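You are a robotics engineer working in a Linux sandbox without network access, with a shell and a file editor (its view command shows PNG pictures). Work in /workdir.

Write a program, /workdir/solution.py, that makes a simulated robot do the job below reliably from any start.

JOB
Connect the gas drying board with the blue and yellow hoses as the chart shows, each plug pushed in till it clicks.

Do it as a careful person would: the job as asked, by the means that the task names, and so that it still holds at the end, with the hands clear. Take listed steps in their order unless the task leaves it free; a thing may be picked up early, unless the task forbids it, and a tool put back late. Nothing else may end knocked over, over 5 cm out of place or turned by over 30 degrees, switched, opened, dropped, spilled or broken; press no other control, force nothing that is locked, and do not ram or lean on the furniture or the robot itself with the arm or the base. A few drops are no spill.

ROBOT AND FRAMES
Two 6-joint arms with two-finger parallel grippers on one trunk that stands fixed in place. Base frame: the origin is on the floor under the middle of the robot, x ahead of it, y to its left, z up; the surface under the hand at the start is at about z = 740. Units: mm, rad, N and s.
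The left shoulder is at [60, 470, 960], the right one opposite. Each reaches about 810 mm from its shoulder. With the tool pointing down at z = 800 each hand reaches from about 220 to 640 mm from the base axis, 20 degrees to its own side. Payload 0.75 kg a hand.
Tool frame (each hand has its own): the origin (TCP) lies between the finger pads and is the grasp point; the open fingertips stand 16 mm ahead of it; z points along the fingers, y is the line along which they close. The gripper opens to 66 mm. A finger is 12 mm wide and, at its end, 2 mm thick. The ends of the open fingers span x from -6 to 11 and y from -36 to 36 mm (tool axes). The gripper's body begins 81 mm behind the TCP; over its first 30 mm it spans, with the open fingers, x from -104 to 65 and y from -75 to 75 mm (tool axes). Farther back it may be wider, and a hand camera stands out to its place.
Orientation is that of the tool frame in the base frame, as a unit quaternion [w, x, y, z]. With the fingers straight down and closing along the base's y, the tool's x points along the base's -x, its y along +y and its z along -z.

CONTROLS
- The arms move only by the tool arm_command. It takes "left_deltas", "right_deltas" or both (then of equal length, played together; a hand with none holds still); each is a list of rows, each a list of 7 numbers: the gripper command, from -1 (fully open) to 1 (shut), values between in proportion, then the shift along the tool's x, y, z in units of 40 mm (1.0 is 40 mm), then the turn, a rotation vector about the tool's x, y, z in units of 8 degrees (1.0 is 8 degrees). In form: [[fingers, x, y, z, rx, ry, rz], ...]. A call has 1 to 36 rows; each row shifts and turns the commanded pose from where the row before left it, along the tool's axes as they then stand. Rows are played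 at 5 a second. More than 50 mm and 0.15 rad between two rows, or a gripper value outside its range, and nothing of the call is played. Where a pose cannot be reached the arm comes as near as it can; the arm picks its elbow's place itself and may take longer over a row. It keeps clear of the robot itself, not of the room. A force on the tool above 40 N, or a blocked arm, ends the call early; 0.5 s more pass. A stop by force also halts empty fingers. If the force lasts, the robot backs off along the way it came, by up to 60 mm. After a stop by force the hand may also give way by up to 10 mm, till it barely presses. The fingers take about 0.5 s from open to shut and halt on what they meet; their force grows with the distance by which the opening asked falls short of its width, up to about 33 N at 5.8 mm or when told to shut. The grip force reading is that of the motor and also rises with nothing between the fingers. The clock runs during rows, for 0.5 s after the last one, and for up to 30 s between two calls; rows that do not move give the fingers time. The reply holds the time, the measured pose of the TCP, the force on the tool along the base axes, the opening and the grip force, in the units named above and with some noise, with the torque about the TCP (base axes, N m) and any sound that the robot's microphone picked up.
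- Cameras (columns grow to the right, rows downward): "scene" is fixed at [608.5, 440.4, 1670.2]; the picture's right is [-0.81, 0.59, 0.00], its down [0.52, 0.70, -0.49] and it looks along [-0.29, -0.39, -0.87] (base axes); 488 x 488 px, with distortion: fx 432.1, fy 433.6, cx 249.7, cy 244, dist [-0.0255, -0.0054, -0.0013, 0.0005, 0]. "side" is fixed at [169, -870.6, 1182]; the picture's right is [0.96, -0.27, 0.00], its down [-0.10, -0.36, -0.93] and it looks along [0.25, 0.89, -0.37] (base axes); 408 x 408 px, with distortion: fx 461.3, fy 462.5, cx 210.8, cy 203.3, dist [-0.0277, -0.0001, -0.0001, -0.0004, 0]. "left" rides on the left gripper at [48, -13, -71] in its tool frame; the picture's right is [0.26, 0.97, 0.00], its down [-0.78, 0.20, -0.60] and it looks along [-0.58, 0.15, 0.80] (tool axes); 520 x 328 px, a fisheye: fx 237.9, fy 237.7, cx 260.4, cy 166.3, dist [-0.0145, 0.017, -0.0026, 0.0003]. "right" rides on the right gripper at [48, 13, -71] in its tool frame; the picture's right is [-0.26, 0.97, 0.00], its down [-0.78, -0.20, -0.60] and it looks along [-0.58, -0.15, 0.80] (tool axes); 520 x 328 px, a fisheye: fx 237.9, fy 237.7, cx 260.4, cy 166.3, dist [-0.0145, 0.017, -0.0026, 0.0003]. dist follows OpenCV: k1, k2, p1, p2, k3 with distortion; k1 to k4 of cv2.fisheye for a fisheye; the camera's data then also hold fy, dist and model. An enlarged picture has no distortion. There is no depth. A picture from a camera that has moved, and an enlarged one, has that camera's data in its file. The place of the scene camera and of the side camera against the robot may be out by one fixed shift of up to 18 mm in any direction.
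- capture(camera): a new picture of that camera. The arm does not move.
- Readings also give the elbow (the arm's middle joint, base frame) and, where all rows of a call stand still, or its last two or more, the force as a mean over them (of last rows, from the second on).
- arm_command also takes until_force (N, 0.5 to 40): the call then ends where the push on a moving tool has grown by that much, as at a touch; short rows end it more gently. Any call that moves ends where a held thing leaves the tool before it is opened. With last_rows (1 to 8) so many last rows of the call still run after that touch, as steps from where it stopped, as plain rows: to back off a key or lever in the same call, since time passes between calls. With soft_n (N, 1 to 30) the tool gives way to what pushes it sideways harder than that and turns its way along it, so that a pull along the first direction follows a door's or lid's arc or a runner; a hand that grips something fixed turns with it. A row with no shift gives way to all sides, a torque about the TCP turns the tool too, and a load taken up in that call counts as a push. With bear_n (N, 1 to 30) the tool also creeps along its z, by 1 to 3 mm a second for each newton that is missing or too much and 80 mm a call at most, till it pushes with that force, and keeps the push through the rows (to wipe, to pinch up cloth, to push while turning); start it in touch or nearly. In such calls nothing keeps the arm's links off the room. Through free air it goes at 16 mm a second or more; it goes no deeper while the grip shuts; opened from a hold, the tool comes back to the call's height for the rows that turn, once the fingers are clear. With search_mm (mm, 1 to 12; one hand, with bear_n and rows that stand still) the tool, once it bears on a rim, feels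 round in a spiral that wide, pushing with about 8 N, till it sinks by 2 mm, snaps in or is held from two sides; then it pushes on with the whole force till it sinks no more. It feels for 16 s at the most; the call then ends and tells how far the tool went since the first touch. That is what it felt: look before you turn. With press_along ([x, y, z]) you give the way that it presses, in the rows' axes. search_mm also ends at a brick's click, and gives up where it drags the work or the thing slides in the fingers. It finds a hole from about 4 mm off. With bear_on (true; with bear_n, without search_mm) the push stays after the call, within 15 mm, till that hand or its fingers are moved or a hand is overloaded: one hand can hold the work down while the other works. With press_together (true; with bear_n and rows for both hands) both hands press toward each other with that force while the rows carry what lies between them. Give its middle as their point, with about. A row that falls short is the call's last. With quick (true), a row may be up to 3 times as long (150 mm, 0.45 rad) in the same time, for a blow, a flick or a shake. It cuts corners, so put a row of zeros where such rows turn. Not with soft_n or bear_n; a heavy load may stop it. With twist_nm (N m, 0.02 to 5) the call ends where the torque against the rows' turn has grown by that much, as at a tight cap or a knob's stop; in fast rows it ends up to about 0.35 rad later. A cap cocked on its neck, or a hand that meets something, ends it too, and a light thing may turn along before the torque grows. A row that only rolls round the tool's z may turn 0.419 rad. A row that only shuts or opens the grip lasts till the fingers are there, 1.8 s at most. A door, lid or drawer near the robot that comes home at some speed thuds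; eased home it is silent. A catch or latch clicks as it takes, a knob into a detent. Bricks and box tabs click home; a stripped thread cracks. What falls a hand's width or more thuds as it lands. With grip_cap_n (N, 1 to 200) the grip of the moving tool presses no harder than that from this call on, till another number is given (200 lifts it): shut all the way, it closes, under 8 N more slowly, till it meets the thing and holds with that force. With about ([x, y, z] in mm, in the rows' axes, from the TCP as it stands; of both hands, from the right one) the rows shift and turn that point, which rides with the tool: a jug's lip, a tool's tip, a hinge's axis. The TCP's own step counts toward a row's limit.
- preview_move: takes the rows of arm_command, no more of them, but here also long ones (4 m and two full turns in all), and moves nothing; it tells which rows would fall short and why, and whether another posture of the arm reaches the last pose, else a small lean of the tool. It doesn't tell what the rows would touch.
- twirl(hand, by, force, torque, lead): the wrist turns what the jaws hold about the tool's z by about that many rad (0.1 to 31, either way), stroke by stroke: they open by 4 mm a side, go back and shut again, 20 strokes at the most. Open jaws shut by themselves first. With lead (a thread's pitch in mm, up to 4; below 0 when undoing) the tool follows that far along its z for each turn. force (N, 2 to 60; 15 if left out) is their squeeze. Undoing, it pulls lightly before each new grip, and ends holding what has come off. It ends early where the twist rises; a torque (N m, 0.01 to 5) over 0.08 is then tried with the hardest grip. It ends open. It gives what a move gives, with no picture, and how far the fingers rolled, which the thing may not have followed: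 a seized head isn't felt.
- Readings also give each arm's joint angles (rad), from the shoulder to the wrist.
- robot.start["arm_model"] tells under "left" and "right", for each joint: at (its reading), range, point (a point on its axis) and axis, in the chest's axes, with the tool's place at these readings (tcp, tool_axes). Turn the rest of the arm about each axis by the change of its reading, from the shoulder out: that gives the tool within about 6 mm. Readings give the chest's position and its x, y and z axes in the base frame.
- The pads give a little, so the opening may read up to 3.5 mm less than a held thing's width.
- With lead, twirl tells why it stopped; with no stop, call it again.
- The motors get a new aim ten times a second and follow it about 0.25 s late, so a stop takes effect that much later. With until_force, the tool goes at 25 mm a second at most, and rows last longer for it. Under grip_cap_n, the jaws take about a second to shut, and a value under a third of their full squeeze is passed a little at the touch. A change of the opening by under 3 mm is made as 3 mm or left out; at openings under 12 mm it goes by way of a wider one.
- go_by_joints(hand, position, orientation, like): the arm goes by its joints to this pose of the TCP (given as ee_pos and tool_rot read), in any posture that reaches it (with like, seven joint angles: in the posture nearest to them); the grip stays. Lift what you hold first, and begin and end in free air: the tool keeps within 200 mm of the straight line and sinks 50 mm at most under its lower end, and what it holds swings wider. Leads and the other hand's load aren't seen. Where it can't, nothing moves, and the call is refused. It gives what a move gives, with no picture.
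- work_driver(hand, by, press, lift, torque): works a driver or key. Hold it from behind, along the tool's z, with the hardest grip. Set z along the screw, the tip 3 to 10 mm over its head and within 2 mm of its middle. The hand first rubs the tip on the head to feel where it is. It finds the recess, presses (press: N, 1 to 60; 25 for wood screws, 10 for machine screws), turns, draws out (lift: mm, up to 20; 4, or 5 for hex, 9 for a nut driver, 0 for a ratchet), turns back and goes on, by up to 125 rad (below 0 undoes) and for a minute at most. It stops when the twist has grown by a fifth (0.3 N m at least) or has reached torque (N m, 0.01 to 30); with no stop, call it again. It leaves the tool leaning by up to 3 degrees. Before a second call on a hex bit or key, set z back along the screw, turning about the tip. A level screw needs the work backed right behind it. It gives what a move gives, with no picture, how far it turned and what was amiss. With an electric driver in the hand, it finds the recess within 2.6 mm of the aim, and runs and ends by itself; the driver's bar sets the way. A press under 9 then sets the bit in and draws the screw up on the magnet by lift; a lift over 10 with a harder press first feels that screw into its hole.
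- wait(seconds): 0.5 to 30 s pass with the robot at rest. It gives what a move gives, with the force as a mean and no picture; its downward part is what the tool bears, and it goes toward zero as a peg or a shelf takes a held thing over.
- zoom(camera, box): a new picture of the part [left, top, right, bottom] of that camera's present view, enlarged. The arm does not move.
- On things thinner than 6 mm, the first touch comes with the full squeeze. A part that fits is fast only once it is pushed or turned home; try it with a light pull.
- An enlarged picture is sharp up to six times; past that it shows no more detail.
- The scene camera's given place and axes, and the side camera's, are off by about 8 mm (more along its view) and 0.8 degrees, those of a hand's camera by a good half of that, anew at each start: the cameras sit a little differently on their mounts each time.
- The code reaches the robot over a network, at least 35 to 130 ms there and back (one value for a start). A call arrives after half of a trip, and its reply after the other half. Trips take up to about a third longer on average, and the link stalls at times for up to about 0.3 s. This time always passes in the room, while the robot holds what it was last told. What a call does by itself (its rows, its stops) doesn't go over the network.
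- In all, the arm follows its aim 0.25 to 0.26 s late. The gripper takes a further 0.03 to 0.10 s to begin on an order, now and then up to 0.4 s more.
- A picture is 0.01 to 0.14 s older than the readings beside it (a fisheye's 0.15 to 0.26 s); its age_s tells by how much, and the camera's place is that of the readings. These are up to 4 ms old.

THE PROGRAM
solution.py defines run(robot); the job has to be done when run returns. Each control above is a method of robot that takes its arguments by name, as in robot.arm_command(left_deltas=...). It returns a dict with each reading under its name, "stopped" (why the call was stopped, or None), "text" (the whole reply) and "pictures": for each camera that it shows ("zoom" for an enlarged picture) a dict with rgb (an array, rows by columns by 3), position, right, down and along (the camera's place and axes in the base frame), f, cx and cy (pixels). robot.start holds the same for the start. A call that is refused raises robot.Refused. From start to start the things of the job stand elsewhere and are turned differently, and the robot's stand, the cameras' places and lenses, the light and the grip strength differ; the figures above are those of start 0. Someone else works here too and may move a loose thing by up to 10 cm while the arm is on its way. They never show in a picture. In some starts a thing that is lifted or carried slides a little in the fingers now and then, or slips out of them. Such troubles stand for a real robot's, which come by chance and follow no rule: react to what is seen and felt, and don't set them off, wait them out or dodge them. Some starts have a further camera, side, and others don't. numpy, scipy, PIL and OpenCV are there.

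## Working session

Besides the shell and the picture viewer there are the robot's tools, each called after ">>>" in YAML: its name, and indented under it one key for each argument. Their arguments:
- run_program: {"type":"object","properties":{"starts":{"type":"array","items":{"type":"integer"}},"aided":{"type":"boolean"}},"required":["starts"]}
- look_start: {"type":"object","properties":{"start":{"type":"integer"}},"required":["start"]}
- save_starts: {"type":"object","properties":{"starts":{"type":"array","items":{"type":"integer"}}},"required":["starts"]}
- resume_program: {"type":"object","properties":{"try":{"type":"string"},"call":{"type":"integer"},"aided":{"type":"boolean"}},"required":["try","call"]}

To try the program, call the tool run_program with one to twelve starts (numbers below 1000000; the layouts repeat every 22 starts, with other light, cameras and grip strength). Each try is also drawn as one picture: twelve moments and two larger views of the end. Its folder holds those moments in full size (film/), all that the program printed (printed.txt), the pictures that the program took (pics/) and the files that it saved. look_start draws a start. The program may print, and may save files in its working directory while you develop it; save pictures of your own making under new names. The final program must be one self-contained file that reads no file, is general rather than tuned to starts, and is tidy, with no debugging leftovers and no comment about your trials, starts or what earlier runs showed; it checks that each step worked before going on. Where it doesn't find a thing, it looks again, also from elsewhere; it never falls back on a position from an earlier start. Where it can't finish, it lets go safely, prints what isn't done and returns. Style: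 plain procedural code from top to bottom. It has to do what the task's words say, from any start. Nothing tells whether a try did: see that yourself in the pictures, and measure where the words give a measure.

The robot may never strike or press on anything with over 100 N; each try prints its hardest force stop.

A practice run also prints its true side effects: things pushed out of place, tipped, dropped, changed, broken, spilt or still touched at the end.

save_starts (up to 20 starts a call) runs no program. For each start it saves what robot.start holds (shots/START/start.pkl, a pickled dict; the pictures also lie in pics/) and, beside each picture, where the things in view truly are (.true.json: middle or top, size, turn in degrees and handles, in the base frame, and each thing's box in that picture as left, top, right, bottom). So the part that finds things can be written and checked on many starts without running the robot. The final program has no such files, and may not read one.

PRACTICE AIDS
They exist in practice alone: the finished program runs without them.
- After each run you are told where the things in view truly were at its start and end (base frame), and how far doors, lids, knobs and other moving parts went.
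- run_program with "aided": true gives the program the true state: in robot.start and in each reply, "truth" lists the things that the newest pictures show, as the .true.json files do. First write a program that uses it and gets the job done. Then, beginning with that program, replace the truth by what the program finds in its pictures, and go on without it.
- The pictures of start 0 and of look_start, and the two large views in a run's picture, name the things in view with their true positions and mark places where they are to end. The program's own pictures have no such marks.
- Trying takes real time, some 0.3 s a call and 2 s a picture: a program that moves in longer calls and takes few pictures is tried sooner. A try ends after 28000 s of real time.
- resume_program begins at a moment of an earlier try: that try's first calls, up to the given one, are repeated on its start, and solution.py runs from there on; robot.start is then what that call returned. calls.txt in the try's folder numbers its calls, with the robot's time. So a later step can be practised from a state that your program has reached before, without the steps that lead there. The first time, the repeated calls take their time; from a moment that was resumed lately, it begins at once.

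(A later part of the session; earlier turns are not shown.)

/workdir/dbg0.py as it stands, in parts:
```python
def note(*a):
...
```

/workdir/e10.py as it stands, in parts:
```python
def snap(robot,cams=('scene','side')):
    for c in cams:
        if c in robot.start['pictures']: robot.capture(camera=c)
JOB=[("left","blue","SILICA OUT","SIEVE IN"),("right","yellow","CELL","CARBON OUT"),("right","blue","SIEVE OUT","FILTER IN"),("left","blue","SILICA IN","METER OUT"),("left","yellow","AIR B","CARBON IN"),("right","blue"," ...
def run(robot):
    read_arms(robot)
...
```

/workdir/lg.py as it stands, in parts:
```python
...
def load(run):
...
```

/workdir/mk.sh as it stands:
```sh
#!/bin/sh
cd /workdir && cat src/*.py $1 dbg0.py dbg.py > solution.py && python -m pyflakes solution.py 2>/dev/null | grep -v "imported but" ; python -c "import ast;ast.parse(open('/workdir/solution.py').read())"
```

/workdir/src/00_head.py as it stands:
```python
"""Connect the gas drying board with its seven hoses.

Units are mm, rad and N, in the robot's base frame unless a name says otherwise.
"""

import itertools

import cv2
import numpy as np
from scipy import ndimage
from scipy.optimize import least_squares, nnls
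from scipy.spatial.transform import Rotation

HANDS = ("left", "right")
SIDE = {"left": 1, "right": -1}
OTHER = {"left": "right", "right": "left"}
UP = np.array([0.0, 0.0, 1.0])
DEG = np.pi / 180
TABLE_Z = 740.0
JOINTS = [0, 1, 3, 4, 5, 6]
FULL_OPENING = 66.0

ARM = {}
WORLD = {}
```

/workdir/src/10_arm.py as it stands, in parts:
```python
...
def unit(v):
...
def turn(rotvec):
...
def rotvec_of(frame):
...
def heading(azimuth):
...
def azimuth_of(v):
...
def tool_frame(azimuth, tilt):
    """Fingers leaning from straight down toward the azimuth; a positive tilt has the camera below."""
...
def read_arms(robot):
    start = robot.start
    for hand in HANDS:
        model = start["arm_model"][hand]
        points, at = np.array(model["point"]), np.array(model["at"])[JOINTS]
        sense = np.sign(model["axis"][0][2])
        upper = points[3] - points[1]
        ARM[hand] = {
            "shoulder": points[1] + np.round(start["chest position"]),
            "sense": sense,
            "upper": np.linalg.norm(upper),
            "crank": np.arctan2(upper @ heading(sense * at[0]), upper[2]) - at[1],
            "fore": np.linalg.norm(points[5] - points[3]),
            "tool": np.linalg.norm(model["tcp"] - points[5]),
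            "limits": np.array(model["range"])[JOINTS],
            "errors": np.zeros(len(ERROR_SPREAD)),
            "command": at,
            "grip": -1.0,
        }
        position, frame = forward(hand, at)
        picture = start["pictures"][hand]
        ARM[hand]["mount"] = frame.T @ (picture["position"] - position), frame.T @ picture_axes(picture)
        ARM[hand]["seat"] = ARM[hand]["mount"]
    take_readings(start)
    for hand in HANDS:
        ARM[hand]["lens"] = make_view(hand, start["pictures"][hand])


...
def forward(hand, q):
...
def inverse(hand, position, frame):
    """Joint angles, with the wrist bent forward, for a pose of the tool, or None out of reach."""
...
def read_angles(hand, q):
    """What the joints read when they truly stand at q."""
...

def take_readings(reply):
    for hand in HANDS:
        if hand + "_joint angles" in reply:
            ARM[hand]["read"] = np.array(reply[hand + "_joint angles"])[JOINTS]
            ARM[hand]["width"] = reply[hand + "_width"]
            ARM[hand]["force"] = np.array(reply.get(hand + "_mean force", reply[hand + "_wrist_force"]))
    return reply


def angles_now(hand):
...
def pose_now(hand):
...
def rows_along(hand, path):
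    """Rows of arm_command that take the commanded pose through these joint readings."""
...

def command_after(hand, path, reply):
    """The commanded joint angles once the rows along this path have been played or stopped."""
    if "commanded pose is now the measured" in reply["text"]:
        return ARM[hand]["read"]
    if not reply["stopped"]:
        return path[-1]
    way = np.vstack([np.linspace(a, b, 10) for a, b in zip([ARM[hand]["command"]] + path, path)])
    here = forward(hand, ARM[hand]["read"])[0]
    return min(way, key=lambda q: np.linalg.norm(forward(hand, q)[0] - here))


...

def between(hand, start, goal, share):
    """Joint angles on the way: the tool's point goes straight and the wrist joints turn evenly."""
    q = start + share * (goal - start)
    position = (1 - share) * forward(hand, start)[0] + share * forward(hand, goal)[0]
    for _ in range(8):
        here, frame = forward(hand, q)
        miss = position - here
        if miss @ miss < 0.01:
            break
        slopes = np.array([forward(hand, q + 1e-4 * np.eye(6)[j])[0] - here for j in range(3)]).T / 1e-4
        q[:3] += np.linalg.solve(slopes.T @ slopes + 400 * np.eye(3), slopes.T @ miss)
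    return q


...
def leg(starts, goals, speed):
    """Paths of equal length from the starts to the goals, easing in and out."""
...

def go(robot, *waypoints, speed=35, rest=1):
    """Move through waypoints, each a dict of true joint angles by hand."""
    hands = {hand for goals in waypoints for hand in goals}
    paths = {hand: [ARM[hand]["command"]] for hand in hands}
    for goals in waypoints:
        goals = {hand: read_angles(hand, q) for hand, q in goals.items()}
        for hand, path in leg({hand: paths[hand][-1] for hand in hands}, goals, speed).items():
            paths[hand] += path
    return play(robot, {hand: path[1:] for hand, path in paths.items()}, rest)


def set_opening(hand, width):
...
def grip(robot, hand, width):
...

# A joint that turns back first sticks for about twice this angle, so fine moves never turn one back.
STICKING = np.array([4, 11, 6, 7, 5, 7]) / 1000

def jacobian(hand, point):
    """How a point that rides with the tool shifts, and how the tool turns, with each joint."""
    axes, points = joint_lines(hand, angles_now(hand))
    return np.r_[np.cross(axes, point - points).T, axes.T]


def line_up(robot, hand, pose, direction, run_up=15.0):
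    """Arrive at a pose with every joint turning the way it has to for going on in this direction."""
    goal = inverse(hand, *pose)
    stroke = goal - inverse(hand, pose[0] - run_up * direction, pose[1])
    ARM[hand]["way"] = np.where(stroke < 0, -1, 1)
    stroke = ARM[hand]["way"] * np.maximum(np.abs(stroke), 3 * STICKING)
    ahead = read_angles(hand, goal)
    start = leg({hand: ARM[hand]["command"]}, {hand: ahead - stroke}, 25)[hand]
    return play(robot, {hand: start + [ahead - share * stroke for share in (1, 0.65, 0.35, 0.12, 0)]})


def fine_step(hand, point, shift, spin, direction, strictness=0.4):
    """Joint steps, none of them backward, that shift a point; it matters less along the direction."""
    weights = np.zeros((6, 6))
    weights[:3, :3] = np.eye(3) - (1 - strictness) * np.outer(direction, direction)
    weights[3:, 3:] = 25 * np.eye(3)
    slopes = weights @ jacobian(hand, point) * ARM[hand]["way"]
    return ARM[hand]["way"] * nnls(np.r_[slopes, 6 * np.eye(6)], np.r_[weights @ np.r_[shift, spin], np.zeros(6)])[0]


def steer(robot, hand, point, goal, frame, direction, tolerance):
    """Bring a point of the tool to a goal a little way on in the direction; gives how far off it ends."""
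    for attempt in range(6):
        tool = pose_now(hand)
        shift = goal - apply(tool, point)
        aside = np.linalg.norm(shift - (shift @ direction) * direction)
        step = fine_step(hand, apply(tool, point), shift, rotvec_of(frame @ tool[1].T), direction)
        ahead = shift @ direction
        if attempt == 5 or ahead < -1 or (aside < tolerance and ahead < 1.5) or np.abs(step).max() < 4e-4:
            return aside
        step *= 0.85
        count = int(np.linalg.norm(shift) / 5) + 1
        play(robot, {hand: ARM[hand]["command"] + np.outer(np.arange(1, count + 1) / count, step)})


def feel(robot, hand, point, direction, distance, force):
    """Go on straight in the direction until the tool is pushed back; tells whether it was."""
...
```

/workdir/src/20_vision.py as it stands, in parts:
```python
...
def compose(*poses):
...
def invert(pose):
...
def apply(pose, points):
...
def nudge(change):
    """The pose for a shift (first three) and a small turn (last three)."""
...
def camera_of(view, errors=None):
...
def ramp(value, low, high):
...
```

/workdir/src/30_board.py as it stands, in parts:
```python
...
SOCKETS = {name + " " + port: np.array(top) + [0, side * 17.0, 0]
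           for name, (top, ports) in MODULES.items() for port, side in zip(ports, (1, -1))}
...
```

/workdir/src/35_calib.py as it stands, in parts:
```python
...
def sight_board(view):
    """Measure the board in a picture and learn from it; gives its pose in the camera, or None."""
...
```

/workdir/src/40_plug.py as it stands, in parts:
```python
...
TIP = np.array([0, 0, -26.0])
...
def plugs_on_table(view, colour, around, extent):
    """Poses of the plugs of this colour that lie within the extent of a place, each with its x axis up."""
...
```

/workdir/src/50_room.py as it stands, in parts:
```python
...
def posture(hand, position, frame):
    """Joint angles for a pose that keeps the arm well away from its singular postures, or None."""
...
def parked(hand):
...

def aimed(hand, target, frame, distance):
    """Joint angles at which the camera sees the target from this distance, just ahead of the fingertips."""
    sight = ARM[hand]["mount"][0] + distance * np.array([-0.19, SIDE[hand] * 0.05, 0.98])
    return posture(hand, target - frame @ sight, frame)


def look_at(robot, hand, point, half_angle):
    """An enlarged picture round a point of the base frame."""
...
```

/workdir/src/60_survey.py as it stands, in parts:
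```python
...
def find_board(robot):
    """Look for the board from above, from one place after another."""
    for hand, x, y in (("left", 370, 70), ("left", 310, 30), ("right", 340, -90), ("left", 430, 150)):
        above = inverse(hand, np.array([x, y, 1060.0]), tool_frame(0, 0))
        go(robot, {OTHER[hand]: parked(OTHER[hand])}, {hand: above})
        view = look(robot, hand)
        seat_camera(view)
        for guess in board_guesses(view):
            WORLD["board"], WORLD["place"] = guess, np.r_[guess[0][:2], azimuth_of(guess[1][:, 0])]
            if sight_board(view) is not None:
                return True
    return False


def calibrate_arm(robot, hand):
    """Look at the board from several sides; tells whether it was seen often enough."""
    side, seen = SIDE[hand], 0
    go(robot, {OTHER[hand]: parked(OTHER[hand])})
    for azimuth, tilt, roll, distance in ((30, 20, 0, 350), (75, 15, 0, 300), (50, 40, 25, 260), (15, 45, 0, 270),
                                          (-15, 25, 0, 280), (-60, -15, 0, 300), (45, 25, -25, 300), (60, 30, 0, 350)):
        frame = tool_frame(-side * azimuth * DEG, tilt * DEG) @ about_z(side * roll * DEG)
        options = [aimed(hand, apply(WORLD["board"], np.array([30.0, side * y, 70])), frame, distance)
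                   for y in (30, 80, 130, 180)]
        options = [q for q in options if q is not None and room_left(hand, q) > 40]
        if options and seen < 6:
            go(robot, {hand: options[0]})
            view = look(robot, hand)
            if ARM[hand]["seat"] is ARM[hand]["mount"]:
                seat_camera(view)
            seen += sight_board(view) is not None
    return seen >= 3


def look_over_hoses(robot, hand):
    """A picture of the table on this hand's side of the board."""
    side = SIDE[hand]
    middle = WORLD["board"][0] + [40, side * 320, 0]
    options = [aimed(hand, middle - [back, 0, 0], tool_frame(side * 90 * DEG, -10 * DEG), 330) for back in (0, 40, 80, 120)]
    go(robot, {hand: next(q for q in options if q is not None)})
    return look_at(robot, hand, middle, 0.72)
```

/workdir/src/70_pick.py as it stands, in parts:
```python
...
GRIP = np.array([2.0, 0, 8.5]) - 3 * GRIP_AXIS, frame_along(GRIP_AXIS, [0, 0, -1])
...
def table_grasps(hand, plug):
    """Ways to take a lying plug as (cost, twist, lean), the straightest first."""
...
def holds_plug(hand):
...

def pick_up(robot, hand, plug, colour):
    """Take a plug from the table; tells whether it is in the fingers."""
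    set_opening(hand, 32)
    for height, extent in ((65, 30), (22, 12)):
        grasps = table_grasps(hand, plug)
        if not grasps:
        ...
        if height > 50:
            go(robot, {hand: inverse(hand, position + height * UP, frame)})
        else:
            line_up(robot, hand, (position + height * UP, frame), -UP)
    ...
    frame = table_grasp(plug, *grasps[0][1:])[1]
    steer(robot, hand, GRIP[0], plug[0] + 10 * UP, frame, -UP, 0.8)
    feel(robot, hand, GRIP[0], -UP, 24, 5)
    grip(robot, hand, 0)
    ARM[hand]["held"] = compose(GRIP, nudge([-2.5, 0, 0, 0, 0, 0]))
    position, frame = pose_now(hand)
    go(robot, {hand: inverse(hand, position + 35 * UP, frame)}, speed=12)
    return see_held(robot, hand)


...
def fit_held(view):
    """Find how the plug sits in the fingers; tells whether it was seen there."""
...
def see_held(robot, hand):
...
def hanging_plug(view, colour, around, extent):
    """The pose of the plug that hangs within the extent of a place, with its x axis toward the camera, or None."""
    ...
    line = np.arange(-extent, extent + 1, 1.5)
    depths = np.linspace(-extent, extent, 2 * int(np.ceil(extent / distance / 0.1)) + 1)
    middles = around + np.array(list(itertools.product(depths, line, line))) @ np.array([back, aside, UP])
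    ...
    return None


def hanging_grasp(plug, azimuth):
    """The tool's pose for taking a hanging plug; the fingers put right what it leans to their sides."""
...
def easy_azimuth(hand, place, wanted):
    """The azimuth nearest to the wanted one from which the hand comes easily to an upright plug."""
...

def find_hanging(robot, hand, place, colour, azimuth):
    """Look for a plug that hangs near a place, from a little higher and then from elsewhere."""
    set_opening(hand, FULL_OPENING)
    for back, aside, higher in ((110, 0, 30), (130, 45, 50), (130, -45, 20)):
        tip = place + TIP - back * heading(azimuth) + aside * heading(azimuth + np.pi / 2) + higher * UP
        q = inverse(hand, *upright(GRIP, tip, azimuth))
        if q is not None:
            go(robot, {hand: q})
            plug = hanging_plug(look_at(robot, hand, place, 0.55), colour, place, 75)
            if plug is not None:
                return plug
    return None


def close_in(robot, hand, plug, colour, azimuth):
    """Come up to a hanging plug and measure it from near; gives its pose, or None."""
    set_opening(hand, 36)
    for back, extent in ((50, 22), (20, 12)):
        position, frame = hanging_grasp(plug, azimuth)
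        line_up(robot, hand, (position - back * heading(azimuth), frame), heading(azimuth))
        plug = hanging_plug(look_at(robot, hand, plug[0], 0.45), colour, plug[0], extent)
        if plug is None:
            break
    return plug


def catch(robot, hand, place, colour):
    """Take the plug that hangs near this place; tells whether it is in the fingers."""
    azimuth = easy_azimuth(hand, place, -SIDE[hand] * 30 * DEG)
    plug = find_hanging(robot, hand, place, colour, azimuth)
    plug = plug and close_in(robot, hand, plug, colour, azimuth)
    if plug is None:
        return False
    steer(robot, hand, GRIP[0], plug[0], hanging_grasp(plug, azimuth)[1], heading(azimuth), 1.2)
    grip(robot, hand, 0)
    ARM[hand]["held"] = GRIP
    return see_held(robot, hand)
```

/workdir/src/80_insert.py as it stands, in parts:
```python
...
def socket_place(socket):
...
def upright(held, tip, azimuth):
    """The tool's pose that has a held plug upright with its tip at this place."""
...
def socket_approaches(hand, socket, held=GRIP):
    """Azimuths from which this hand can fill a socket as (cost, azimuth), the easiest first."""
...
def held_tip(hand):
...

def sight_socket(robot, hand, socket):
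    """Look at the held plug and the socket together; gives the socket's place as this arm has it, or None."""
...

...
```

```bash
cd /workdir && grep -E "=====|hanging" runs/021_start{0,12,18}/notes.txt | awk '/=====/{print; n=0; next} {if(n++==0) print}' | cut -c1-120; python - <<'E'
import json,glob,collections
c=collections.defaultdict(list)
for f in sorted(glob.glob('/workdir/shots/*/pics/*scene.true.json'))[:6]:
    d=json.load(open(f)); 
    T=d if isinstance(d,list) else d.get('things',d)
    for t in T:
        if 'hose' in t.get('name','') and 'plug' not in t['name']: print(f.split('/')[3],{k:v for k,v in t.items() if k!='box'})
E
```

```text
runs/021_start0/notes.txt:28 ===== left blue SILICA OUT SIEVE IN
runs/021_start0/notes.txt:46 hanging 1.27 0.66 [442.74   7.64 960.71] [0.06 0.06 1.  ]
runs/021_start12/notes.txt:28 ===== left blue SILICA OUT SIEVE IN
runs/021_start12/notes.txt:45 hanging 1.29 0.61 [449.08  -3.83 958.9 ] [0.04 0.05 1.  ]
runs/021_start12/notes.txt:96 ===== right yellow OUTLET CELL CARBON OUT
runs/021_start12/notes.txt:113 hanging 1.19 0.67 [ 458.38  -39.31 1006.66] [-0.03 -0.03  1.  ]
runs/021_start12/notes.txt:182 ===== right blue SIEVE OUT FILTER IN
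runs/021_start12/notes.txt:199 hanging 1.3 0.62 [456.63 -21.6  955.9 ] [ 0.07 -0.04  1.  ]
runs/021_start12/notes.txt:250 ===== left blue SILICA IN METER OUT
runs/021_start12/notes.txt:267 hanging 1.21 0.61 [442.43  -0.85 956.47] [ 0.1  -0.05  0.99]
runs/021_start18/notes.txt:28 ===== left blue SILICA OUT SIEVE IN
runs/021_start18/notes.txt:45 hanging 1.26 0.65 [391.26  -2.7  956.01] [0.06 0.05 1.  ]
runs/021_start18/notes.txt:95 ===== right yellow OUTLET CELL CARBON OUT
runs/021_start18/notes.txt:115 hanging 1.23 0.65 [393.37 -37.11 971.71] [0.05 0.   1.  ]
runs/021_start18/notes.txt:164 ===== right blue SIEVE OUT FILTER IN
runs/021_start18/notes.txt:182 hanging 1.25 0.67 [420.8  -44.01 963.04] [ 0.01 -0.07  1.  ]
runs/021_start18/notes.txt:262 ===== left blue SILICA IN METER OUT
runs/021_start18/notes.txt:280 hanging 1.25 0.65 [392.99   4.63 956.76] [0.04 0.08 1.  ]
runs/021_start18/notes.txt:330 ===== left yellow AIR B CARBON IN
0 {'name': 'blue gas hose', 'centre': [354.0, 364.0, 743.0], 'corners': [[382.0, 418.0, 742.0], [353.0, 425.0, 742.0], [319.0, 297.0, 747.0], [358.0, 288.0, 747.0]], 'top_z': 747.0}
0 {'name': 'blue gas hose', 'centre': [346.0, -362.0, 743.0], 'corners': [[370.0, -419.0, 742.0], [355.0, -287.0, 747.0], [315.0, -293.0, 747.0], [340.0, -423.0, 742.0]], 'top_z': 747.0}
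0 {'name': 'blue gas hose', 'centre': [534.0, 353.0, 743.0], 'corners': [[559.0, 408.0, 742.0], [530.0, 414.0, 742.0], [502.0, 284.0, 747.0], [541.0, 277.0, 747.0]], 'top_z': 747.0}
0 {'name': 'blue gas hose', 'centre': [554.0, -400.0, 743.0], 'corners': [[572.0, -458.0, 742.0], [570.0, -325.0, 747.0], [530.0, -327.0, 747.0], [542.0, -460.0, 742.0]], 'top_z': 747.0}
0 {'name': 'blue gas hose', 'centre': [631.0, 327.0, 743.0], 'corners': [[653.0, 384.0, 742.0], [623.0, 387.0, 742.0], [603.0, 256.0, 747.0], [643.0, 251.0, 747.0]], 'top_z': 747.0}
0 {'name': 'yellow gas hose', 'centre': [455.0, 349.0, 743.0], 'corners': [[482.0, 404.0, 742.0], [452.0, 410.0, 742.0], [420.0, 281.0, 747.0], [459.0, 273.0, 747.0]], 'top_z': 747.0}
1 {'name': 'blue gas hose', 'centre': [424.0, 346.0, 743.0], 'corners': [[459.0, 396.0, 742.0], [431.0, 407.0, 742.0], [381.0, 285.0, 747.0], [418.0, 269.0, 747.0]], 'top_z': 747.0}
1 {'name': 'blue gas hose', 'centre': [424.0, -373.0, 743.0], 'corners': [[453.0, -427.0, 742.0], [426.0, -297.0, 747.0], [387.0, -306.0, 747.0], [424.0, -434.0, 742.0]], 'top_z': 747.0}
1 {'name': 'blue gas hose', 'centre': [576.0, 363.0, 743.0], 'corners': [[593.0, 421.0, 742.0], [563.0, 422.0, 742.0], [554.0, 289.0, 747.0], [594.0, 288.0, 747.0]], 'top_z': 747.0}
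1 {'name': 'blue gas hose', 'centre': [547.0, -356.0, 743.0], 'corners': [[574.0, -284.0, 747.0], [534.0, -280.0, 747.0], [527.0, -413.0, 742.0], [557.0, -416.0, 742.0]], 'top_z': 747.0}
1 {'name': 'blue gas hose', 'centre': [696.0, 290.0, 743.0], 'corners': [[727.0, 342.0, 742.0], [698.0, 351.0, 742.0], [656.0, 224.0, 747.0], [695.0, 213.0, 747.0]], 'top_z': 747.0}
1 {'name': 'yellow gas hose', 'centre': [495.0, 366.0, 743.0], 'corners': [[516.0, 423.0, 742.0], [486.0, 425.0, 742.0], [467.0, 294.0, 747.0], [507.0, 291.0, 747.0]], 'top_z': 747.0}
10 {'name': 'blue gas hose', 'centre': [247.0, 331.0, 743.0], 'corners': [[301.0, 277.0, 747.0], [230.0, 389.0, 742.0], [204.0, 374.0, 742.0], [267.0, 257.0, 747.0]], 'top_z': 747.0}
10 {'name': 'blue gas hose', 'centre': [319.0, -402.0, 743.0], 'corners': [[347.0, -456.0, 742.0], [321.0, -325.0, 747.0], [282.0, -334.0, 747.0], [318.0, -463.0, 742.0]], 'top_z': 747.0}
10 {'name': 'blue gas hose', 'centre': [494.0, 323.0, 743.0], 'corners': [[520.0, 378.0, 742.0], [491.0, 384.0, 742.0], [461.0, 255.0, 747.0], [500.0, 247.0, 747.0]], 'top_z': 747.0}
10 {'name': 'blue gas hose', 'centre': [480.0, -400.0, 743.0], 'corners': [[510.0, -453.0, 742.0], [480.0, -324.0, 747.0], [442.0, -334.0, 747.0], [481.0, -461.0, 742.0]], 'top_z': 747.0}
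10 {'name': 'blue gas hose', 'centre': [604.0, 337.0, 743.0], 'corners': [[631.0, 391.0, 742.0], [601.0, 398.0, 742.0], [568.0, 269.0, 747.0], [607.0, 260.0, 747.0]], 'top_z': 747.0}
10 {'name': 'yellow gas hose', 'centre': [372.0, 333.0, 743.0], 'corners': [[406.0, 264.0, 747.0], [375.0, 394.0, 742.0], [345.0, 387.0, 742.0], [367.0, 256.0, 747.0]], 'top_z': 747.0}
11 {'name': 'blue gas hose', 'centre': [304.0, 407.0, 743.0], 'corners': [[343.0, 342.0, 747.0], [302.0, 468.0, 742.0], [273.0, 460.0, 742.0], [305.0, 331.0, 747.0]], 'top_z': 747.0}
11 {'name': 'blue gas hose', 'centre': [375.0, -263.0, 743.0], 'corners': [[413.0, -311.0, 742.0], [363.0, -188.0, 747.0], [327.0, -204.0, 747.0], [386.0, -324.0, 742.0]], 'top_z': 747.0}
11 {'name': 'blue gas hose', 'centre': [554.0, 382.0, 743.0], 'corners': [[591.0, 430.0, 742.0], [563.0, 442.0, 742.0], [506.0, 322.0, 747.0], [543.0, 306.0, 747.0]], 'top_z': 747.0}
11 {'name': 'blue gas hose', 'centre': [539.0, -344.0, 743.0], 'corners': [[554.0, -404.0, 742.0], [559.0, -271.0, 747.0], [518.0, -271.0, 747.0], [524.0, -404.0, 742.0]], 'top_z': 747.0}
11 {'name': 'blue gas hose', 'centre': [630.0, 386.0, 743.0], 'corners': [[652.0, 312.0, 747.0], [644.0, 445.0, 742.0], [614.0, 444.0, 742.0], [612.0, 311.0, 747.0]], 'top_z': 747.0}
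11 {'name': 'yellow gas hose', 'centre': [424.0, 407.0, 743.0], 'corners': [[441.0, 465.0, 742.0], [411.0, 467.0, 742.0], [400.0, 334.0, 747.0], [440.0, 333.0, 747.0]], 'top_z': 747.0}
12 {'name': 'blue gas hose', 'centre': [327.0, 285.0, 743.0], 'corners': [[353.0, 213.0, 747.0], [337.0, 345.0, 742.0], [307.0, 343.0, 742.0], [313.0, 210.0, 747.0]], 'top_z': 747.0}
12 {'name': 'blue gas hose', 'centre': [348.0, -348.0, 743.0], 'corners': [[377.0, -402.0, 742.0], [353.0, -271.0, 747.0], [309.0, -281.0, 747.0], [348.0, -409.0, 742.0]], 'top_z': 747.0}
12 {'name': 'blue gas hose', 'centre': [525.0, 324.0, 745.0], 'corners': [[541.0, 383.0, 742.0], [512.0, 384.0, 745.0], [504.0, 251.0, 747.0], [540.0, 250.0, 747.0]], 'top_z': 747.0}
12 {'name': 'blue gas hose', 'centre': [465.0, -354.0, 743.0], 'corners': [[526.0, -307.0, 747.0], [494.0, -283.0, 747.0], [417.0, -392.0, 742.0], [441.0, -410.0, 742.0]], 'top_z': 747.0}
12 {'name': 'blue gas hose', 'centre': [664.0, 342.0, 743.0], 'corners': [[705.0, 387.0, 742.0], [678.0, 401.0, 742.0], [613.0, 285.0, 747.0], [648.0, 267.0, 747.0]], 'top_z': 747.0}
12 {'name': 'yellow gas hose', 'centre': [484.0, 303.0, 743.0], 'corners': [[530.0, 343.0, 742.0], [506.0, 361.0, 742.0], [427.0, 254.0, 747.0], [459.0, 230.0, 747.0]], 'top_z': 747.0}
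13 {'name': 'blue gas hose', 'centre': [336.0, 502.0, 743.0], 'corners': [[359.0, 559.0, 742.0], [329.0, 563.0, 742.0], [307.0, 432.0, 747.0], [347.0, 426.0, 747.0]], 'top_z': 747.0}
13 {'name': 'blue gas hose', 'centre': [325.0, -237.0, 743.0], 'corners': [[348.0, -164.0, 747.0], [308.0, -163.0, 747.0], [308.0, -296.0, 742.0], [338.0, -297.0, 742.0]], 'top_z': 747.0}
13 {'name': 'blue gas hose', 'centre': [528.0, 477.0, 743.0], 'corners': [[554.0, 532.0, 742.0], [524.0, 538.0, 742.0], [495.0, 408.0, 747.0], [535.0, 401.0, 747.0]], 'top_z': 747.0}
13 {'name': 'blue gas hose', 'centre': [563.0, -249.0, 743.0], 'corners': [[582.0, -306.0, 742.0], [577.0, -173.0, 747.0], [537.0, -176.0, 747.0], [552.0, -309.0, 742.0]], 'top_z': 747.0}
13 {'name': 'blue gas hose', 'centre': [627.0, 456.0, 743.0], 'corners': [[662.0, 506.0, 742.0], [634.0, 517.0, 742.0], [582.0, 394.0, 747.0], [620.0, 380.0, 747.0]], 'top_z': 747.0}
13 {'name': 'yellow gas hose', 'centre': [455.0, 465.0, 743.0], 'corners': [[484.0, 518.0, 742.0], [455.0, 526.0, 742.0], [417.0, 398.0, 747.0], [456.0, 389.0, 747.0]], 'top_z': 747.0}
```

```bash
cd /workdir && cp -r src src_ctx3 && python - <<'E'
import re
s=open('src/10_arm.py').read()
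s=s.replace('''            "command": at,
''','''            "command": at,
            "slack": np.zeros(6),
''')
s=s.replace('''def take_readings(reply):
    for hand''','''def take_readings(reply):
    WORLD["clicks"] += "snap" in str(reply.get("heard"))
    for hand''')
a=s.index('def command_after'); b=s.index('def between(')
s=s[:a]+'''# A joint follows its command by about this angle, so on turning back it first sticks for twice as much.
STICKING = np.array([4, 13, 7, 6, 5, 6]) / 1000


def reset_command(robot, hand, q):
    """Go to these joint readings by the joints, which makes the commanded pose known again."""
    position, frame = forward(hand, q)
    quaternion = np.roll(Rotation.from_matrix(frame).as_quat(), 1)
    try:
        take_readings(robot.go_by_joints(hand=hand, position=position.tolist(), orientation=quaternion.tolist(),
                                         like=np.insert(q, 2, 0).tolist()))
    except robot.Refused as refusal:
        note("refused", str(refusal))
    ARM[hand]["command"] = q


def play(robot, paths, rest=1):
    """Play paths of commanded joint angles, of equal length for both hands; tells whether they ran to the end."""
    paths = {hand: list(path) + [path[-1]] * rest for hand, path in paths.items()}
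    length = len(next(iter(paths.values())))
    for first in range(0, length, 36):
        parts = {hand: path[first:first + 36] for hand, path in paths.items()}
        reply = take_readings(robot.arm_command(**{hand + "_deltas": rows_along(hand, parts[hand]) for hand in parts}))
        for hand, part in parts.items():
            arm = ARM[hand]
            for q in [arm["read"]] if reply["stopped"] else part:
                arm["slack"], arm["command"] = np.clip(arm["slack"] + q - arm["command"], -STICKING, STICKING), q
        if reply["stopped"]:
            note("STOPPED", reply["stopped"])
            if len(parts) > 1 or "commanded pose is now the measured" not in reply["text"]:
                for hand in parts:
                    reset_command(robot, hand, ARM[hand]["read"])
            return False
    return True


'''+s[b:]
a=s.index('# A joint that turns back first sticks'); b=s.index('def jacobian')
s=s[:a]+s[b:]
a=s.index('def line_up'); b=s.index('def fine_step')
s=s[:a]+'''def line_up(robot, hand, pose, direction, run_up=15.0):
    """Arrive at a pose with every joint turning the way it has to for going on in this direction."""
    arm = ARM[hand]
    goal, behind = inverse(hand, *pose), inverse(hand, pose[0] - run_up * direction, pose[1])
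    if goal is None or behind is None:
        return False
    arm["way"] = np.where(goal < behind, -1, 1)
    arm["sag"] = np.clip(arm["command"] - arm["read"] - arm["slack"], -0.035, 0.035)
    stroke = arm["way"] * np.maximum(np.abs(goal - behind) + STICKING, 3 * STICKING)
    ahead = read_angles(hand, goal) + arm["sag"] + arm["way"] * STICKING
    start = leg({hand: arm["command"]}, {hand: ahead - stroke}, 25)[hand]
    return play(robot, {hand: start + [ahead - share * stroke for share in (1, 0.65, 0.35, 0.12, 0)]})


'''+s[b:]
a=s.index('def steer(')
s=s[:a]+'''def across(shift, direction):
    return np.linalg.norm(shift - (shift @ direction) * direction)


def steer(robot, hand, point, goal, frame, direction, tolerance):
    """Bring a point of the tool to a goal a little way on in the direction; gives how far aside it ends."""
    fresh_starts = 2
    for attempt in range(9):
        tool = pose_now(hand)
        here = apply(tool, point)
        shift = goal - here
        aside, ahead = across(shift, direction), shift @ direction
        if attempt == 8 or (aside < tolerance and ahead < 1.5):
            break
        step = fine_step(hand, here, shift, rotvec_of(frame @ tool[1].T), direction)
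        left_over = across(shift - jacobian(hand, here)[:3] @ step, direction)
        if left_over > 1.6 * tolerance and fresh_starts and (ahead < 7 or left_over > 2.5):
            fresh_starts -= 1
            note("fresh start", shift, left_over)
            moved_on = line_up(robot, hand, (goal - 5 * direction - frame @ point, frame), direction, 8)
        elif ahead < -1 or np.abs(step).max() < 4e-4:
            break
        else:
            count = int(np.linalg.norm(shift) / 5) + 1
            moved_on = play(robot, {hand: ARM[hand]["command"] + np.outer(np.arange(1, count + 1) / count, 0.85 * step)})
        if not moved_on:
            return np.inf
    return aside


def advance(robot, hand, point, direction, distance):
    """Go on straight in the direction; the soft joints give way to what the tool meets."""
    step = fine_step(hand, apply(pose_now(hand), point), distance * direction, np.zeros(3), direction, 1)
    count = int(np.ceil(distance / 2.5))
    return play(robot, {hand: ARM[hand]["command"] + np.outer(np.arange(1, count + 1) / count, step)}, rest=3)


'''
s=s.replace('def go(robot, *waypoints, speed=35, rest=1):','def go(robot, *waypoints, speed=35, rest=1):')
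open('src/10_arm.py','w').write(s)

s=open('src/00_head.py').read()
s=s.replace('WORLD = {}\n','WORLD = {}\n')
open('src/00_head.py','w').write(s)

s=open('src/50_room.py').read()
s=s.replace('''def aimed(''','''def reach(hand, position, frame):
    """Joint angles at or near a pose on the way, drawn in and pointed down as far as need be."""
    inward, downward = unit((ARM[hand]["shoulder"] - position) * [1, 1, 0]), np.cross(frame[:, 2], -UP)
    changes = itertools.product(range(-100, 300, 10), np.linspace(0, 1, 11))
    for pull, dip in sorted(changes, key=lambda change: abs(change[0]) + 150 * change[1]):
        q = posture(hand, position + pull * inward, turn(dip * downward) @ frame)
        if q is not None:
            return q
    return angles_now(hand)


def raised(hand, height):
    """Joint angles with the hand straight over where it is, at least this high above the table."""
    position, frame = pose_now(hand)
    return reach(hand, np.r_[position[:2], max(position[2], TABLE_Z + height)], frame)


def park(robot, hand):
    """Take a hand up and out to its own side."""
    if np.abs(angles_now(hand) - parked(hand)).max() > 0.1:
        go(robot, {hand: raised(hand, 250)}, {hand: parked(hand)})
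        if np.abs(ARM[hand]["command"] - ARM[hand]["read"]).max() > 0.06:
            note("adrift", hand, ARM[hand]["command"] - ARM[hand]["read"])
            reset_command(robot, hand, ARM[hand]["command"])


def aimed(''')
open('src/50_room.py','w').write(s)
E
grep -n "across" src/*.py | head -30
```

```text
src/10_arm.py:322:def across(shift, direction):
src/10_arm.py:333:        aside, ahead = across(shift, direction), shift @ direction
src/10_arm.py:337:        left_over = across(shift - jacobian(hand, here)[:3] @ step, direction)
src/20_vision.py:55:        across = np.maximum(np.linalg.norm(points[..., :2], axis=-1, keepdims=True), 1e-9)
src/20_vision.py:56:        angle = np.arctan2(across, points[..., 2:])
src/20_vision.py:57:        flat = points[..., :2] / across * angle * np.polyval(np.r_[1, view["fisheye"]][::-1], angle ** 2)
src/20_vision.py:149:    """Pixels of edge points in the camera's axes, and the directions across the edges there."""
src/20_vision.py:156:    """From 0 to 1: how clear an edge runs across these normals at these pixels, and its steepness."""
src/20_vision.py:159:    across = np.square(gx * normals[..., :1] + gy * normals[..., 1:])
src/20_vision.py:160:    contrast = np.sqrt((across * gain).sum(axis=-1))
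src/20_vision.py:162:    return agreement ** 4 * contrast / (contrast + 0.05), np.sqrt(across.sum(axis=-1))
src/40_plug.py:9:# Places along and across a plug, and how much its colour there speaks for it.
src/40_plug.py:19:def frame_along(axis, across):
src/40_plug.py:20:    """The frame with this z axis and its x axis nearest to the direction across."""
src/40_plug.py:22:    y = unit(np.cross(z, across))
src/40_plug.py:51:        across = unit(np.cross(axis, seen))[:, None]
src/40_plug.py:52:        scores.append(sum(value_at(image, seen[:, None] + spots[:, :1] * axis + spots[:, 1:2] * across) @ spots[:, 2]
src/70_pick.py:9:def grasp_pose(middle, axis, across):
src/70_pick.py:10:    """The tool's pose for holding a plug, with the hand on the side that across points to."""
src/70_pick.py:11:    return compose((middle, frame_along(axis, across)), invert(GRIP))
```

```bash
cd /workdir && sed -i 's/def across(shift/def sideways(shift/; s/= across(shift, direction)/= sideways(shift, direction)/; s/left_over = across(/left_over = sideways(/' src/10_arm.py && python - <<'E'
s=open('src/60_survey.py').read()
s=s.replace('''        go(robot, {OTHER[hand]: parked(OTHER[hand])}, {hand: above})
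''','''        park(robot, OTHER[hand])
        go(robot, {hand: above})
''').replace('''    go(robot, {OTHER[hand]: parked(OTHER[hand])})
''','''    park(robot, OTHER[hand])
''')
a=s.index('def look_over_hoses')
s=s[:a]+'''def off_the_board(point):
    x, y, _ = apply(invert(WORLD["board"]), point)
    return abs(y) > 180 or not -55 < x < 250


def look_over_hoses(robot, hand, colour, ahead, aside):
    """The plugs of this colour that lie round a place on this hand's side of the board."""
    side = SIDE[hand]
    middle = WORLD["board"][0] + [ahead, side * aside, 0]
    options = [aimed(hand, middle - [back, 0, 0], tool_frame(side * 90 * DEG, -10 * DEG), 330)
               for back in (0, 40, -40, 80, 120, 160)]
    options = [q for q in options if q is not None]
    if not options:
        return []
    go(robot, {hand: raised(hand, 200)}, {hand: options[0]})
    plugs = plugs_on_table(look_at(robot, hand, middle, 0.72), colour, middle, (290, 170))
    note("plugs", hand, colour, *[np.r_[plug[0][:2], azimuth_of(plug[1][:, 2]) / DEG, score, share] for plug, score, share in plugs])
    return [plug for plug, _, _ in plugs if off_the_board(plug[0])]


'''
open('src/60_survey.py','w').write(s)

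s=open('src/70_pick.py').read()
s=s.replace('''    set_opening(hand, 32)
    for height''','''    set_opening(hand, 32)
    for height''')
s=s.replace('''            go(robot, {hand: inverse(hand, position + height * UP, frame)})
''','''            go(robot, {hand: reach(hand, position + height * UP, frame)})
''')
s=s.replace('''    steer(robot, hand, GRIP[0], plug[0] + 10 * UP, frame, -UP, 0.8)
    feel(robot, hand, GRIP[0], -UP, 24, 5)
    grip(robot, hand, 0)
    ARM[hand]["held"] = compose(GRIP, nudge([-2.5, 0, 0, 0, 0, 0]))
    position, frame = pose_now(hand)
    go(robot, {hand: inverse(hand, position + 35 * UP, frame)}, speed=12)
    return see_held(robot, hand)
''','''    if steer(robot, hand, GRIP[0], plug[0] + 10 * UP, frame, -UP, 0.9) > 3:
        return False
    advance(robot, hand, GRIP[0], -UP, apply(pose_now(hand), GRIP[0])[2] - plug[0][2] + 2)
    note("down", apply(pose_now(hand), GRIP[0]) - plug[0], ARM[hand]["force"])
    if not close_on_plug(robot, hand, 32):
        return False
    position, frame = pose_now(hand)
    go(robot, {hand: reach(hand, position + 35 * UP, frame)}, speed=12)
    see_held(robot, hand)
    return holds_plug(hand)
''')
s=s.replace('''def pick_up(''','''def close_on_plug(robot, hand, opening):
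    """Shut the fingers, and open them again unless a plug is between them."""
    grip(robot, hand, 0)
    ARM[hand]["held"] = GRIP
    note("closed", hand, ARM[hand]["width"])
    if not holds_plug(hand):
        grip(robot, hand, opening)
    return holds_plug(hand)


def pick_up(''')
a=s.index('def find_hanging')
s=s[:a]+'''def find_hanging(robot, hand, place, colour, azimuth):
    """Look for a plug that hangs near a place, from a little higher and then from elsewhere."""
    set_opening(hand, FULL_OPENING)
    for back, aside, higher in ((110, 0, 30), (130, 45, 50), (130, -45, 20)):
        tip = place + TIP - back * heading(azimuth) + aside * heading(azimuth + np.pi / 2) + higher * UP
        go(robot, {hand: reach(hand, *upright(GRIP, tip, azimuth))})
        if not holds_plug(OTHER[hand]):
            break
        plug = hanging_plug(look_at(robot, hand, place, 0.55), colour, place, 75)
        if plug is not None:
            return plug
    return None


def close_in(robot, hand, plug, colour, azimuth):
    """Come up to a hanging plug and measure it from near; gives its pose, or None."""
    set_opening(hand, 36)
    for back, extent in ((50, 24), (20, 14)):
        position, frame = hanging_grasp(plug, azimuth)
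        line_up(robot, hand, (position - back * heading(azimuth), frame), heading(azimuth))
        plug = hanging_plug(look_at(robot, hand, plug[0], 0.45), colour, plug[0], extent)
        if plug is None:
            break
    return plug


def catch(robot, hand, place, colour):
    """Take the plug that hangs near this place; tells whether it is in the fingers."""
    azimuth = easy_azimuth(hand, place, -SIDE[hand] * 30 * DEG)
    plug = find_hanging(robot, hand, place, colour, azimuth)
    plug = plug and close_in(robot, hand, plug, colour, azimuth)
    if plug is None:
        return False
    if steer(robot, hand, GRIP[0], plug[0], hanging_grasp(plug, azimuth)[1], heading(azimuth), 1.3) > 4:
        return False
    if close_on_plug(robot, hand, 36):
        see_held(robot, hand)
    return holds_plug(hand)


'''
s=s.replace('''    depths = np.linspace(-extent, extent, 2 * int(np.ceil(extent / distance / 0.1)) + 1)''','''    depths = np.linspace(-extent, extent, 2 * int(np.ceil(extent / distance / 0.06)) + 1)''')
open('src/70_pick.py','w').write(s)

s=open('src/80_insert.py').read()
a=s.index('def sight_socket')
s=s[:a]+'''def tip_now(hand):
    return apply(pose_now(hand), held_tip(hand))


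def socket_in(view, socket):
    """A socket's place as the arm that took this picture has it."""
    board = sight_board(view)
    note("socket", socket, board is not None)
    return socket_place(socket) if board is None else apply(compose(camera_of(view), board), SOCKETS[socket])


def sight_socket(robot, hand, socket):
    """Look at the held plug and the socket together; gives the socket's place, or None if the plug isn't seen."""
    view = look_at(robot, hand, tip_now(hand), 0.6)
    place = socket_in(view, socket)
    if not holds_plug(hand) or not fit_held(view):
        return None
    note("tip", tip_now(hand) - place)
    return place


STIFFNESS = np.array([70, 240, 240, 60, 60, 9]) * 1000.0
GENTLY = (6, 9)
FIRMLY = (7, 12, 17, 21, 25, 28, 31, 34, 36)
IN_HOLE, HOME = -2.5, -13.0


def command(robot, hand, angles):
    """Take the command straight to these joint readings, wherever the arm itself gets."""
    count = int(np.abs(angles - ARM[hand]["command"]).max() / 0.012) + 1
    return play(robot, {hand: np.linspace(ARM[hand]["command"], angles, count + 1)[1:]}, rest=3)


def bear(robot, hand, place, direction, forces):
    """Bend the soft joints so that the held plug bears along a socket's axis with one force after another.

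    It ends at a click, or where the nose is not in the hole; then the joints are eased again.
    """
    arm, first, clicks = ARM[hand], tip_now(hand), WORLD["clicks"]
    start, slopes, push = arm["command"], jacobian(hand, first), np.zeros(3)
    follow = np.linalg.solve(slopes, np.r_[direction, 0, 0, 0])
    for force in forces:
        felt = arm["force"]
        push += np.clip(force + felt @ direction, 0, 7) * direction + 0.5 * (felt - np.clip(felt, -2, 2)) * [1, 1, 0]
        gone = (tip_now(hand) - first) @ direction
        played = command(robot, hand, start + gone * follow + slopes[:3].T @ push / STIFFNESS)
        note("bear", force, arm["force"], tip_now(hand) - place, WORLD["clicks"] - clicks)
        if not played or WORLD["clicks"] > clicks or (force > 10 and (tip_now(hand) - place)[2] > IN_HOLE):
            break
    command(robot, hand, arm["read"] + arm["sag"])


def set_in(robot, hand, socket, azimuth):
    """Bring the nose of the held plug down into a socket from above; gives the socket's place, or None."""
    if not line_up(robot, hand, upright(ARM[hand]["held"], socket_place(socket) + 15 * UP, azimuth), -UP):
        return None
    for height, tolerance in ((8, 1.0), (2.5, 0.6)):
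        place = sight_socket(robot, hand, socket)
        if place is None:
            return None
        frame = upright(ARM[hand]["held"], place, azimuth)[1]
        aside = steer(robot, hand, held_tip(hand), place + height * UP, frame, -UP, tolerance)
        note("steer", aside, tip_now(hand) - place)
    if aside > 1.6 or not advance(robot, hand, held_tip(hand), -UP, (tip_now(hand) - place)[2] + 7):
        return None
    note("sunk", tip_now(hand) - place, ARM[hand]["force"])
    return place


def draw_back(robot, hand):
    """Open the fingers a little and draw them back along themselves."""
    grip(robot, hand, 27)
    position, frame = pose_now(hand)
    go(robot, {hand: reach(hand, position - 80 * frame[:, 2], frame)}, speed=20)


def take_standing(robot, hand, socket, depth, azimuth):
    """Take the plug that stands this deep in a socket, from near by; gives the socket's place, or None."""
    position, frame = upright(GRIP, socket_place(socket) + depth * UP, azimuth)
    set_opening(hand, 27)
    if not line_up(robot, hand, (position - 22 * frame[:, 2], frame), frame[:, 2]):
        return None
    place = socket_in(look_at(robot, hand, socket_place(socket), 0.6), socket)
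    if steer(robot, hand, GRIP[0], place + depth * UP - TIP, frame, frame[:, 2], 1.0) > 3:
        return None
    if not close_on_plug(robot, hand, 27):
        return None
    see_held(robot, hand)
    return place


def plug_in(robot, hand, socket, azimuth):
    """Push the held plug into a socket from above it; tells whether it clicked."""
    clicks = WORLD["clicks"]
    place = set_in(robot, hand, socket, azimuth)
    for _ in range(2):
        if place is None:
            break
        bear(robot, hand, place, -UP, FIRMLY)
        place = sight_socket(robot, hand, socket) if WORLD["clicks"] == clicks else None
        if place is None or (tip_now(hand) - place)[2] > -6:
            break
        grip(robot, hand, 27)
        place = take_standing(robot, hand, socket, max((tip_now(hand) - place)[2], -10), azimuth)
        if place is not None:
            line_up_in_place(hand)
    return WORLD["clicks"] > clicks


def line_up_in_place(hand):
    pass


'''
open('src/80_insert.py','w').write(s)

open('src/90_job.py','w').write('''# ---------------------------------------------------------------- the job

# The chart's hoses, those at the back and in the middle first.
CHART = [
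    ("blue", "SILICA OUT", "SIEVE IN"),
    ("yellow", "CARBON OUT", "OUTLET CELL"),
    ("yellow", "AIR B", "CARBON IN"),
    ("blue", "METER OUT", "SILICA IN"),
    ("blue", "AIR A", "METER IN"),
    ("blue", "SIEVE OUT", "FILTER IN"),
    ("blue", "FILTER OUT", "OUTLET OVEN"),
]
DETOUR = 1.8


def effort(hand, socket):
    """How hard it is for a hand to fill a socket; where it is too hard, the other hand does it."""
    ways = socket_approaches(hand, socket)
    return min(ways[0][0], DETOUR) if ways else DETOUR


def fetch_hose(robot, colour, sockets):
    """Take a hose of this colour from the table by one of its plugs; tells whether one was found."""
    near = "left" if sum(SOCKETS[socket][1] for socket in sockets) >= 0 else "right"
    for (ahead, aside), hand in itertools.product(((40, 320), (-70, 280), (150, 300), (40, 450)), (near, OTHER[near])):
        park(robot, OTHER[hand])
        choices = []
        for plug in look_over_hoses(robot, hand, colour, ahead, aside):
            grasps = table_grasps(hand, plug)
            if grasps:
                misses = sum(np.linalg.norm(plug[0] - place) < 15 for place in WORLD["missed"])
                choices.append((grasps[0][0] + abs(plug[0][0] - 450) / 1000 + misses, plug))
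        if choices:
            plug = min(choices, key=lambda choice: choice[0])[1]
            if not pick_up(robot, hand, plug, colour):
                WORLD["missed"].append(plug[0])
            return True
    return False


def held_high(hand, place):
    """Joint angles that have the held plug upright at or near a place."""
    return reach(hand, *upright(ARM[hand]["held"], place + TIP, easy_azimuth(hand, place, -SIDE[hand] * 45 * DEG)))


def take_other_end(robot, holder, colour):
    """Hold a hose up so that its other plug hangs between the arms, and take that with the free hand."""
    catcher, board = OTHER[holder], WORLD["board"][0]
    park(robot, catcher)
    position, frame = pose_now(holder)
    middle = np.array([np.clip(board[0] - 20, 340, 400), board[1] / 2 + SIDE[holder] * 20, TABLE_Z + 485])
    over = np.array([np.clip(position[0], 370, 430), position[1], TABLE_Z + 390])
    way = [raised(holder, 140), reach(holder, over, frame), held_high(holder, over + 95 * UP)]
    way = way[:3 * (position[2] < over[2])] + [held_high(holder, middle)]
    go(robot, *[{holder: q} for q in way], speed=22)
    if holds_plug(holder):
        position, frame = pose_now(holder)
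        catch(robot, catcher, position + 45 * unit(frame[:, 2] * [1, 1, 0]) - 240 * UP, colour)


def carry(robot, hand, socket):
    """Bring the held plug over a socket, with the other hand beside it if that holds the hose too.

    Gives the azimuth from which the socket is to be filled, or None.
    """
    other, place, held = OTHER[hand], socket_place(socket), ARM[hand]["held"]
    ways = socket_approaches(hand, socket, held)
    if not ways:
        return None
    azimuth, height = ways[0][1], tip_now(hand)[2] - place[2]
    lift = {hand: raised(hand, 215)}
    over = {hand: reach(hand, *upright(held, np.r_[place[:2], TABLE_Z + 190], azimuth))}
    low = {hand: reach(hand, *upright(held, place + 40 * UP, azimuth))}
    if holds_plug(other):
        beside = np.r_[place[:2] + [-20, SIDE[other] * 125], max(place[2] + 130, TABLE_Z + 215)]
        low[other] = over[other] = held_high(other, beside)
        if pose_now(other)[0][2] > pose_now(hand)[0][2] + 180:
            over[other] = held_high(other, np.r_[beside[:2], TABLE_Z + 340])
        elif pose_now(hand)[0][2] > pose_now(other)[0][2] + 180:
            over[hand] = reach(hand, *upright(held, np.r_[place[:2], TABLE_Z + 320], azimuth))
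    else:
        park(robot, other)
    there = np.linalg.norm((tip_now(hand) - place)[:2]) < 25 and height < 60
    return azimuth if go(robot, *([low] if there else [lift, over, low]), speed=22) else None


def fill(robot, hand, socket):
    """Plug the held plug into a socket and leave it there."""
    azimuth = carry(robot, hand, socket)
    if azimuth is not None and plug_in(robot, hand, socket, azimuth):
        WORLD["plugged"].append(socket)
        draw_back(robot, hand)
        park(robot, hand)


def take_out(robot, hand, socket, depth):
    """Take the plug that stands this deep in a socket out of it."""
    ways = socket_approaches(hand, socket)
    if not ways:
        return
    position, frame = upright(GRIP, socket_place(socket) + depth * UP, ways[0][1])
    behind = position - 70 * frame[:, 2]
    park(robot, OTHER[hand])
    set_opening(hand, 27)
    go(robot, {hand: raised(hand, 250)}, {hand: reach(hand, np.r_[behind[:2], TABLE_Z + 250], frame)},
       {hand: reach(hand, behind, frame)}, speed=25)
    place = take_standing(robot, hand, socket, depth, ways[0][1])
    if place is not None:
        bear(robot, hand, place, UP, FIRMLY)
        note("out", tip_now(hand) - place)
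        if (tip_now(hand) - place)[2] > IN_HOLE:
            return True
    draw_back(robot, hand)
    return False


def hand_over(robot, giver, sockets):
    """Pass a hose's free plug to the other hand, by standing it loosely in an empty socket."""
    taker, anchor = OTHER[giver], next(socket for socket in sockets if socket in WORLD["plugged"])
    spare = min((socket for socket in SOCKETS if socket not in WORLD["plugged"]),
                key=lambda socket: effort(giver, socket) + effort(taker, socket)
                + 3 * ramp(np.linalg.norm(SOCKETS[socket] - SOCKETS[anchor]), 130, 230) + SOCKETS[socket][0] / 150)
    note("spare", spare)
    azimuth = carry(robot, giver, spare)
    place = None if azimuth is None else set_in(robot, giver, spare, azimuth)
    if place is None:
        return
    bear(robot, giver, place, -UP, GENTLY)
    depth = (tip_now(giver) - place)[2]
    if depth < -5:
        draw_back(robot, giver)
        take_out(robot, taker, spare, depth)


def connect(robot, colour, sockets):
    """Take whatever step is next until a hose joins these two sockets; tells whether it does."""
    for _ in range(14):
        empty = [socket for socket in sockets if socket not in WORLD["plugged"]]
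        holders = [hand for hand in HANDS if holds_plug(hand)]
        note("-----", empty, holders)
        if not empty:
            return True
        if not holders and len(empty) == 2:
            if not fetch_hose(robot, colour, sockets):
                return False
        elif not holders:
            seated = next(socket for socket in sockets if socket not in empty)
            if take_out(robot, min(HANDS, key=lambda hand: effort(hand, seated)), seated, HOME):
                WORLD["plugged"].remove(seated)
        elif len(holders) < len(empty):
            take_other_end(robot, holders[0], colour)
        elif len(holders) == 2:
            pairs = min((list(zip(HANDS, order)) for order in (empty, empty[::-1])),
                        key=lambda pairs: sum(effort(*pair) for pair in pairs) - 0.01 * SIDE[pairs[0][0]] * SOCKETS[pairs[0][1]][1] / 100)
            fill(robot, *min(pairs, key=lambda pair: (effort(*pair) >= DETOUR, pose_now(pair[0])[0][2])))
        elif effort(holders[0], empty[0]) < DETOUR:
            fill(robot, holders[0], empty[0])
        else:
            hand_over(robot, holders[0], sockets)
    return False


def run(robot):
    WORLD.update(sightings=[], plugged=[], missed=[], clicks=0)
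    read_arms(robot)
    for hand in HANDS:
        reset_command(robot, hand, ARM[hand]["read"])
    if not find_board(robot) or not all(calibrate_arm(robot, hand) for hand in HANDS):
        print("Not done: the board was not found.")
        return
    for colour, *sockets in CHART:
        note("=====", colour, sockets)
        done = connect(robot, colour, sockets)
        snap(robot)
        if not done:
            print(f"Not done: the {colour} hose from {sockets[0]} to {sockets[1]}.")
            return
    for hand in HANDS:
        park(robot, hand)
''')
open('e13.py','w').write('''
def snap(robot,cams=('scene','side')):
    for c in cams:
        if c in robot.start['pictures']: robot.capture(camera=c)
''')
E
./mk.sh e13.py; grep -n "WORLD\b" lg.py t14.py | head
```

```text
t14.py:8:    WORLD.update(place=B[s],board=board_at(B[s]))
t14.py:12:            WORLD['plugged']=[m for m in SOCKETS if m!=n]
```

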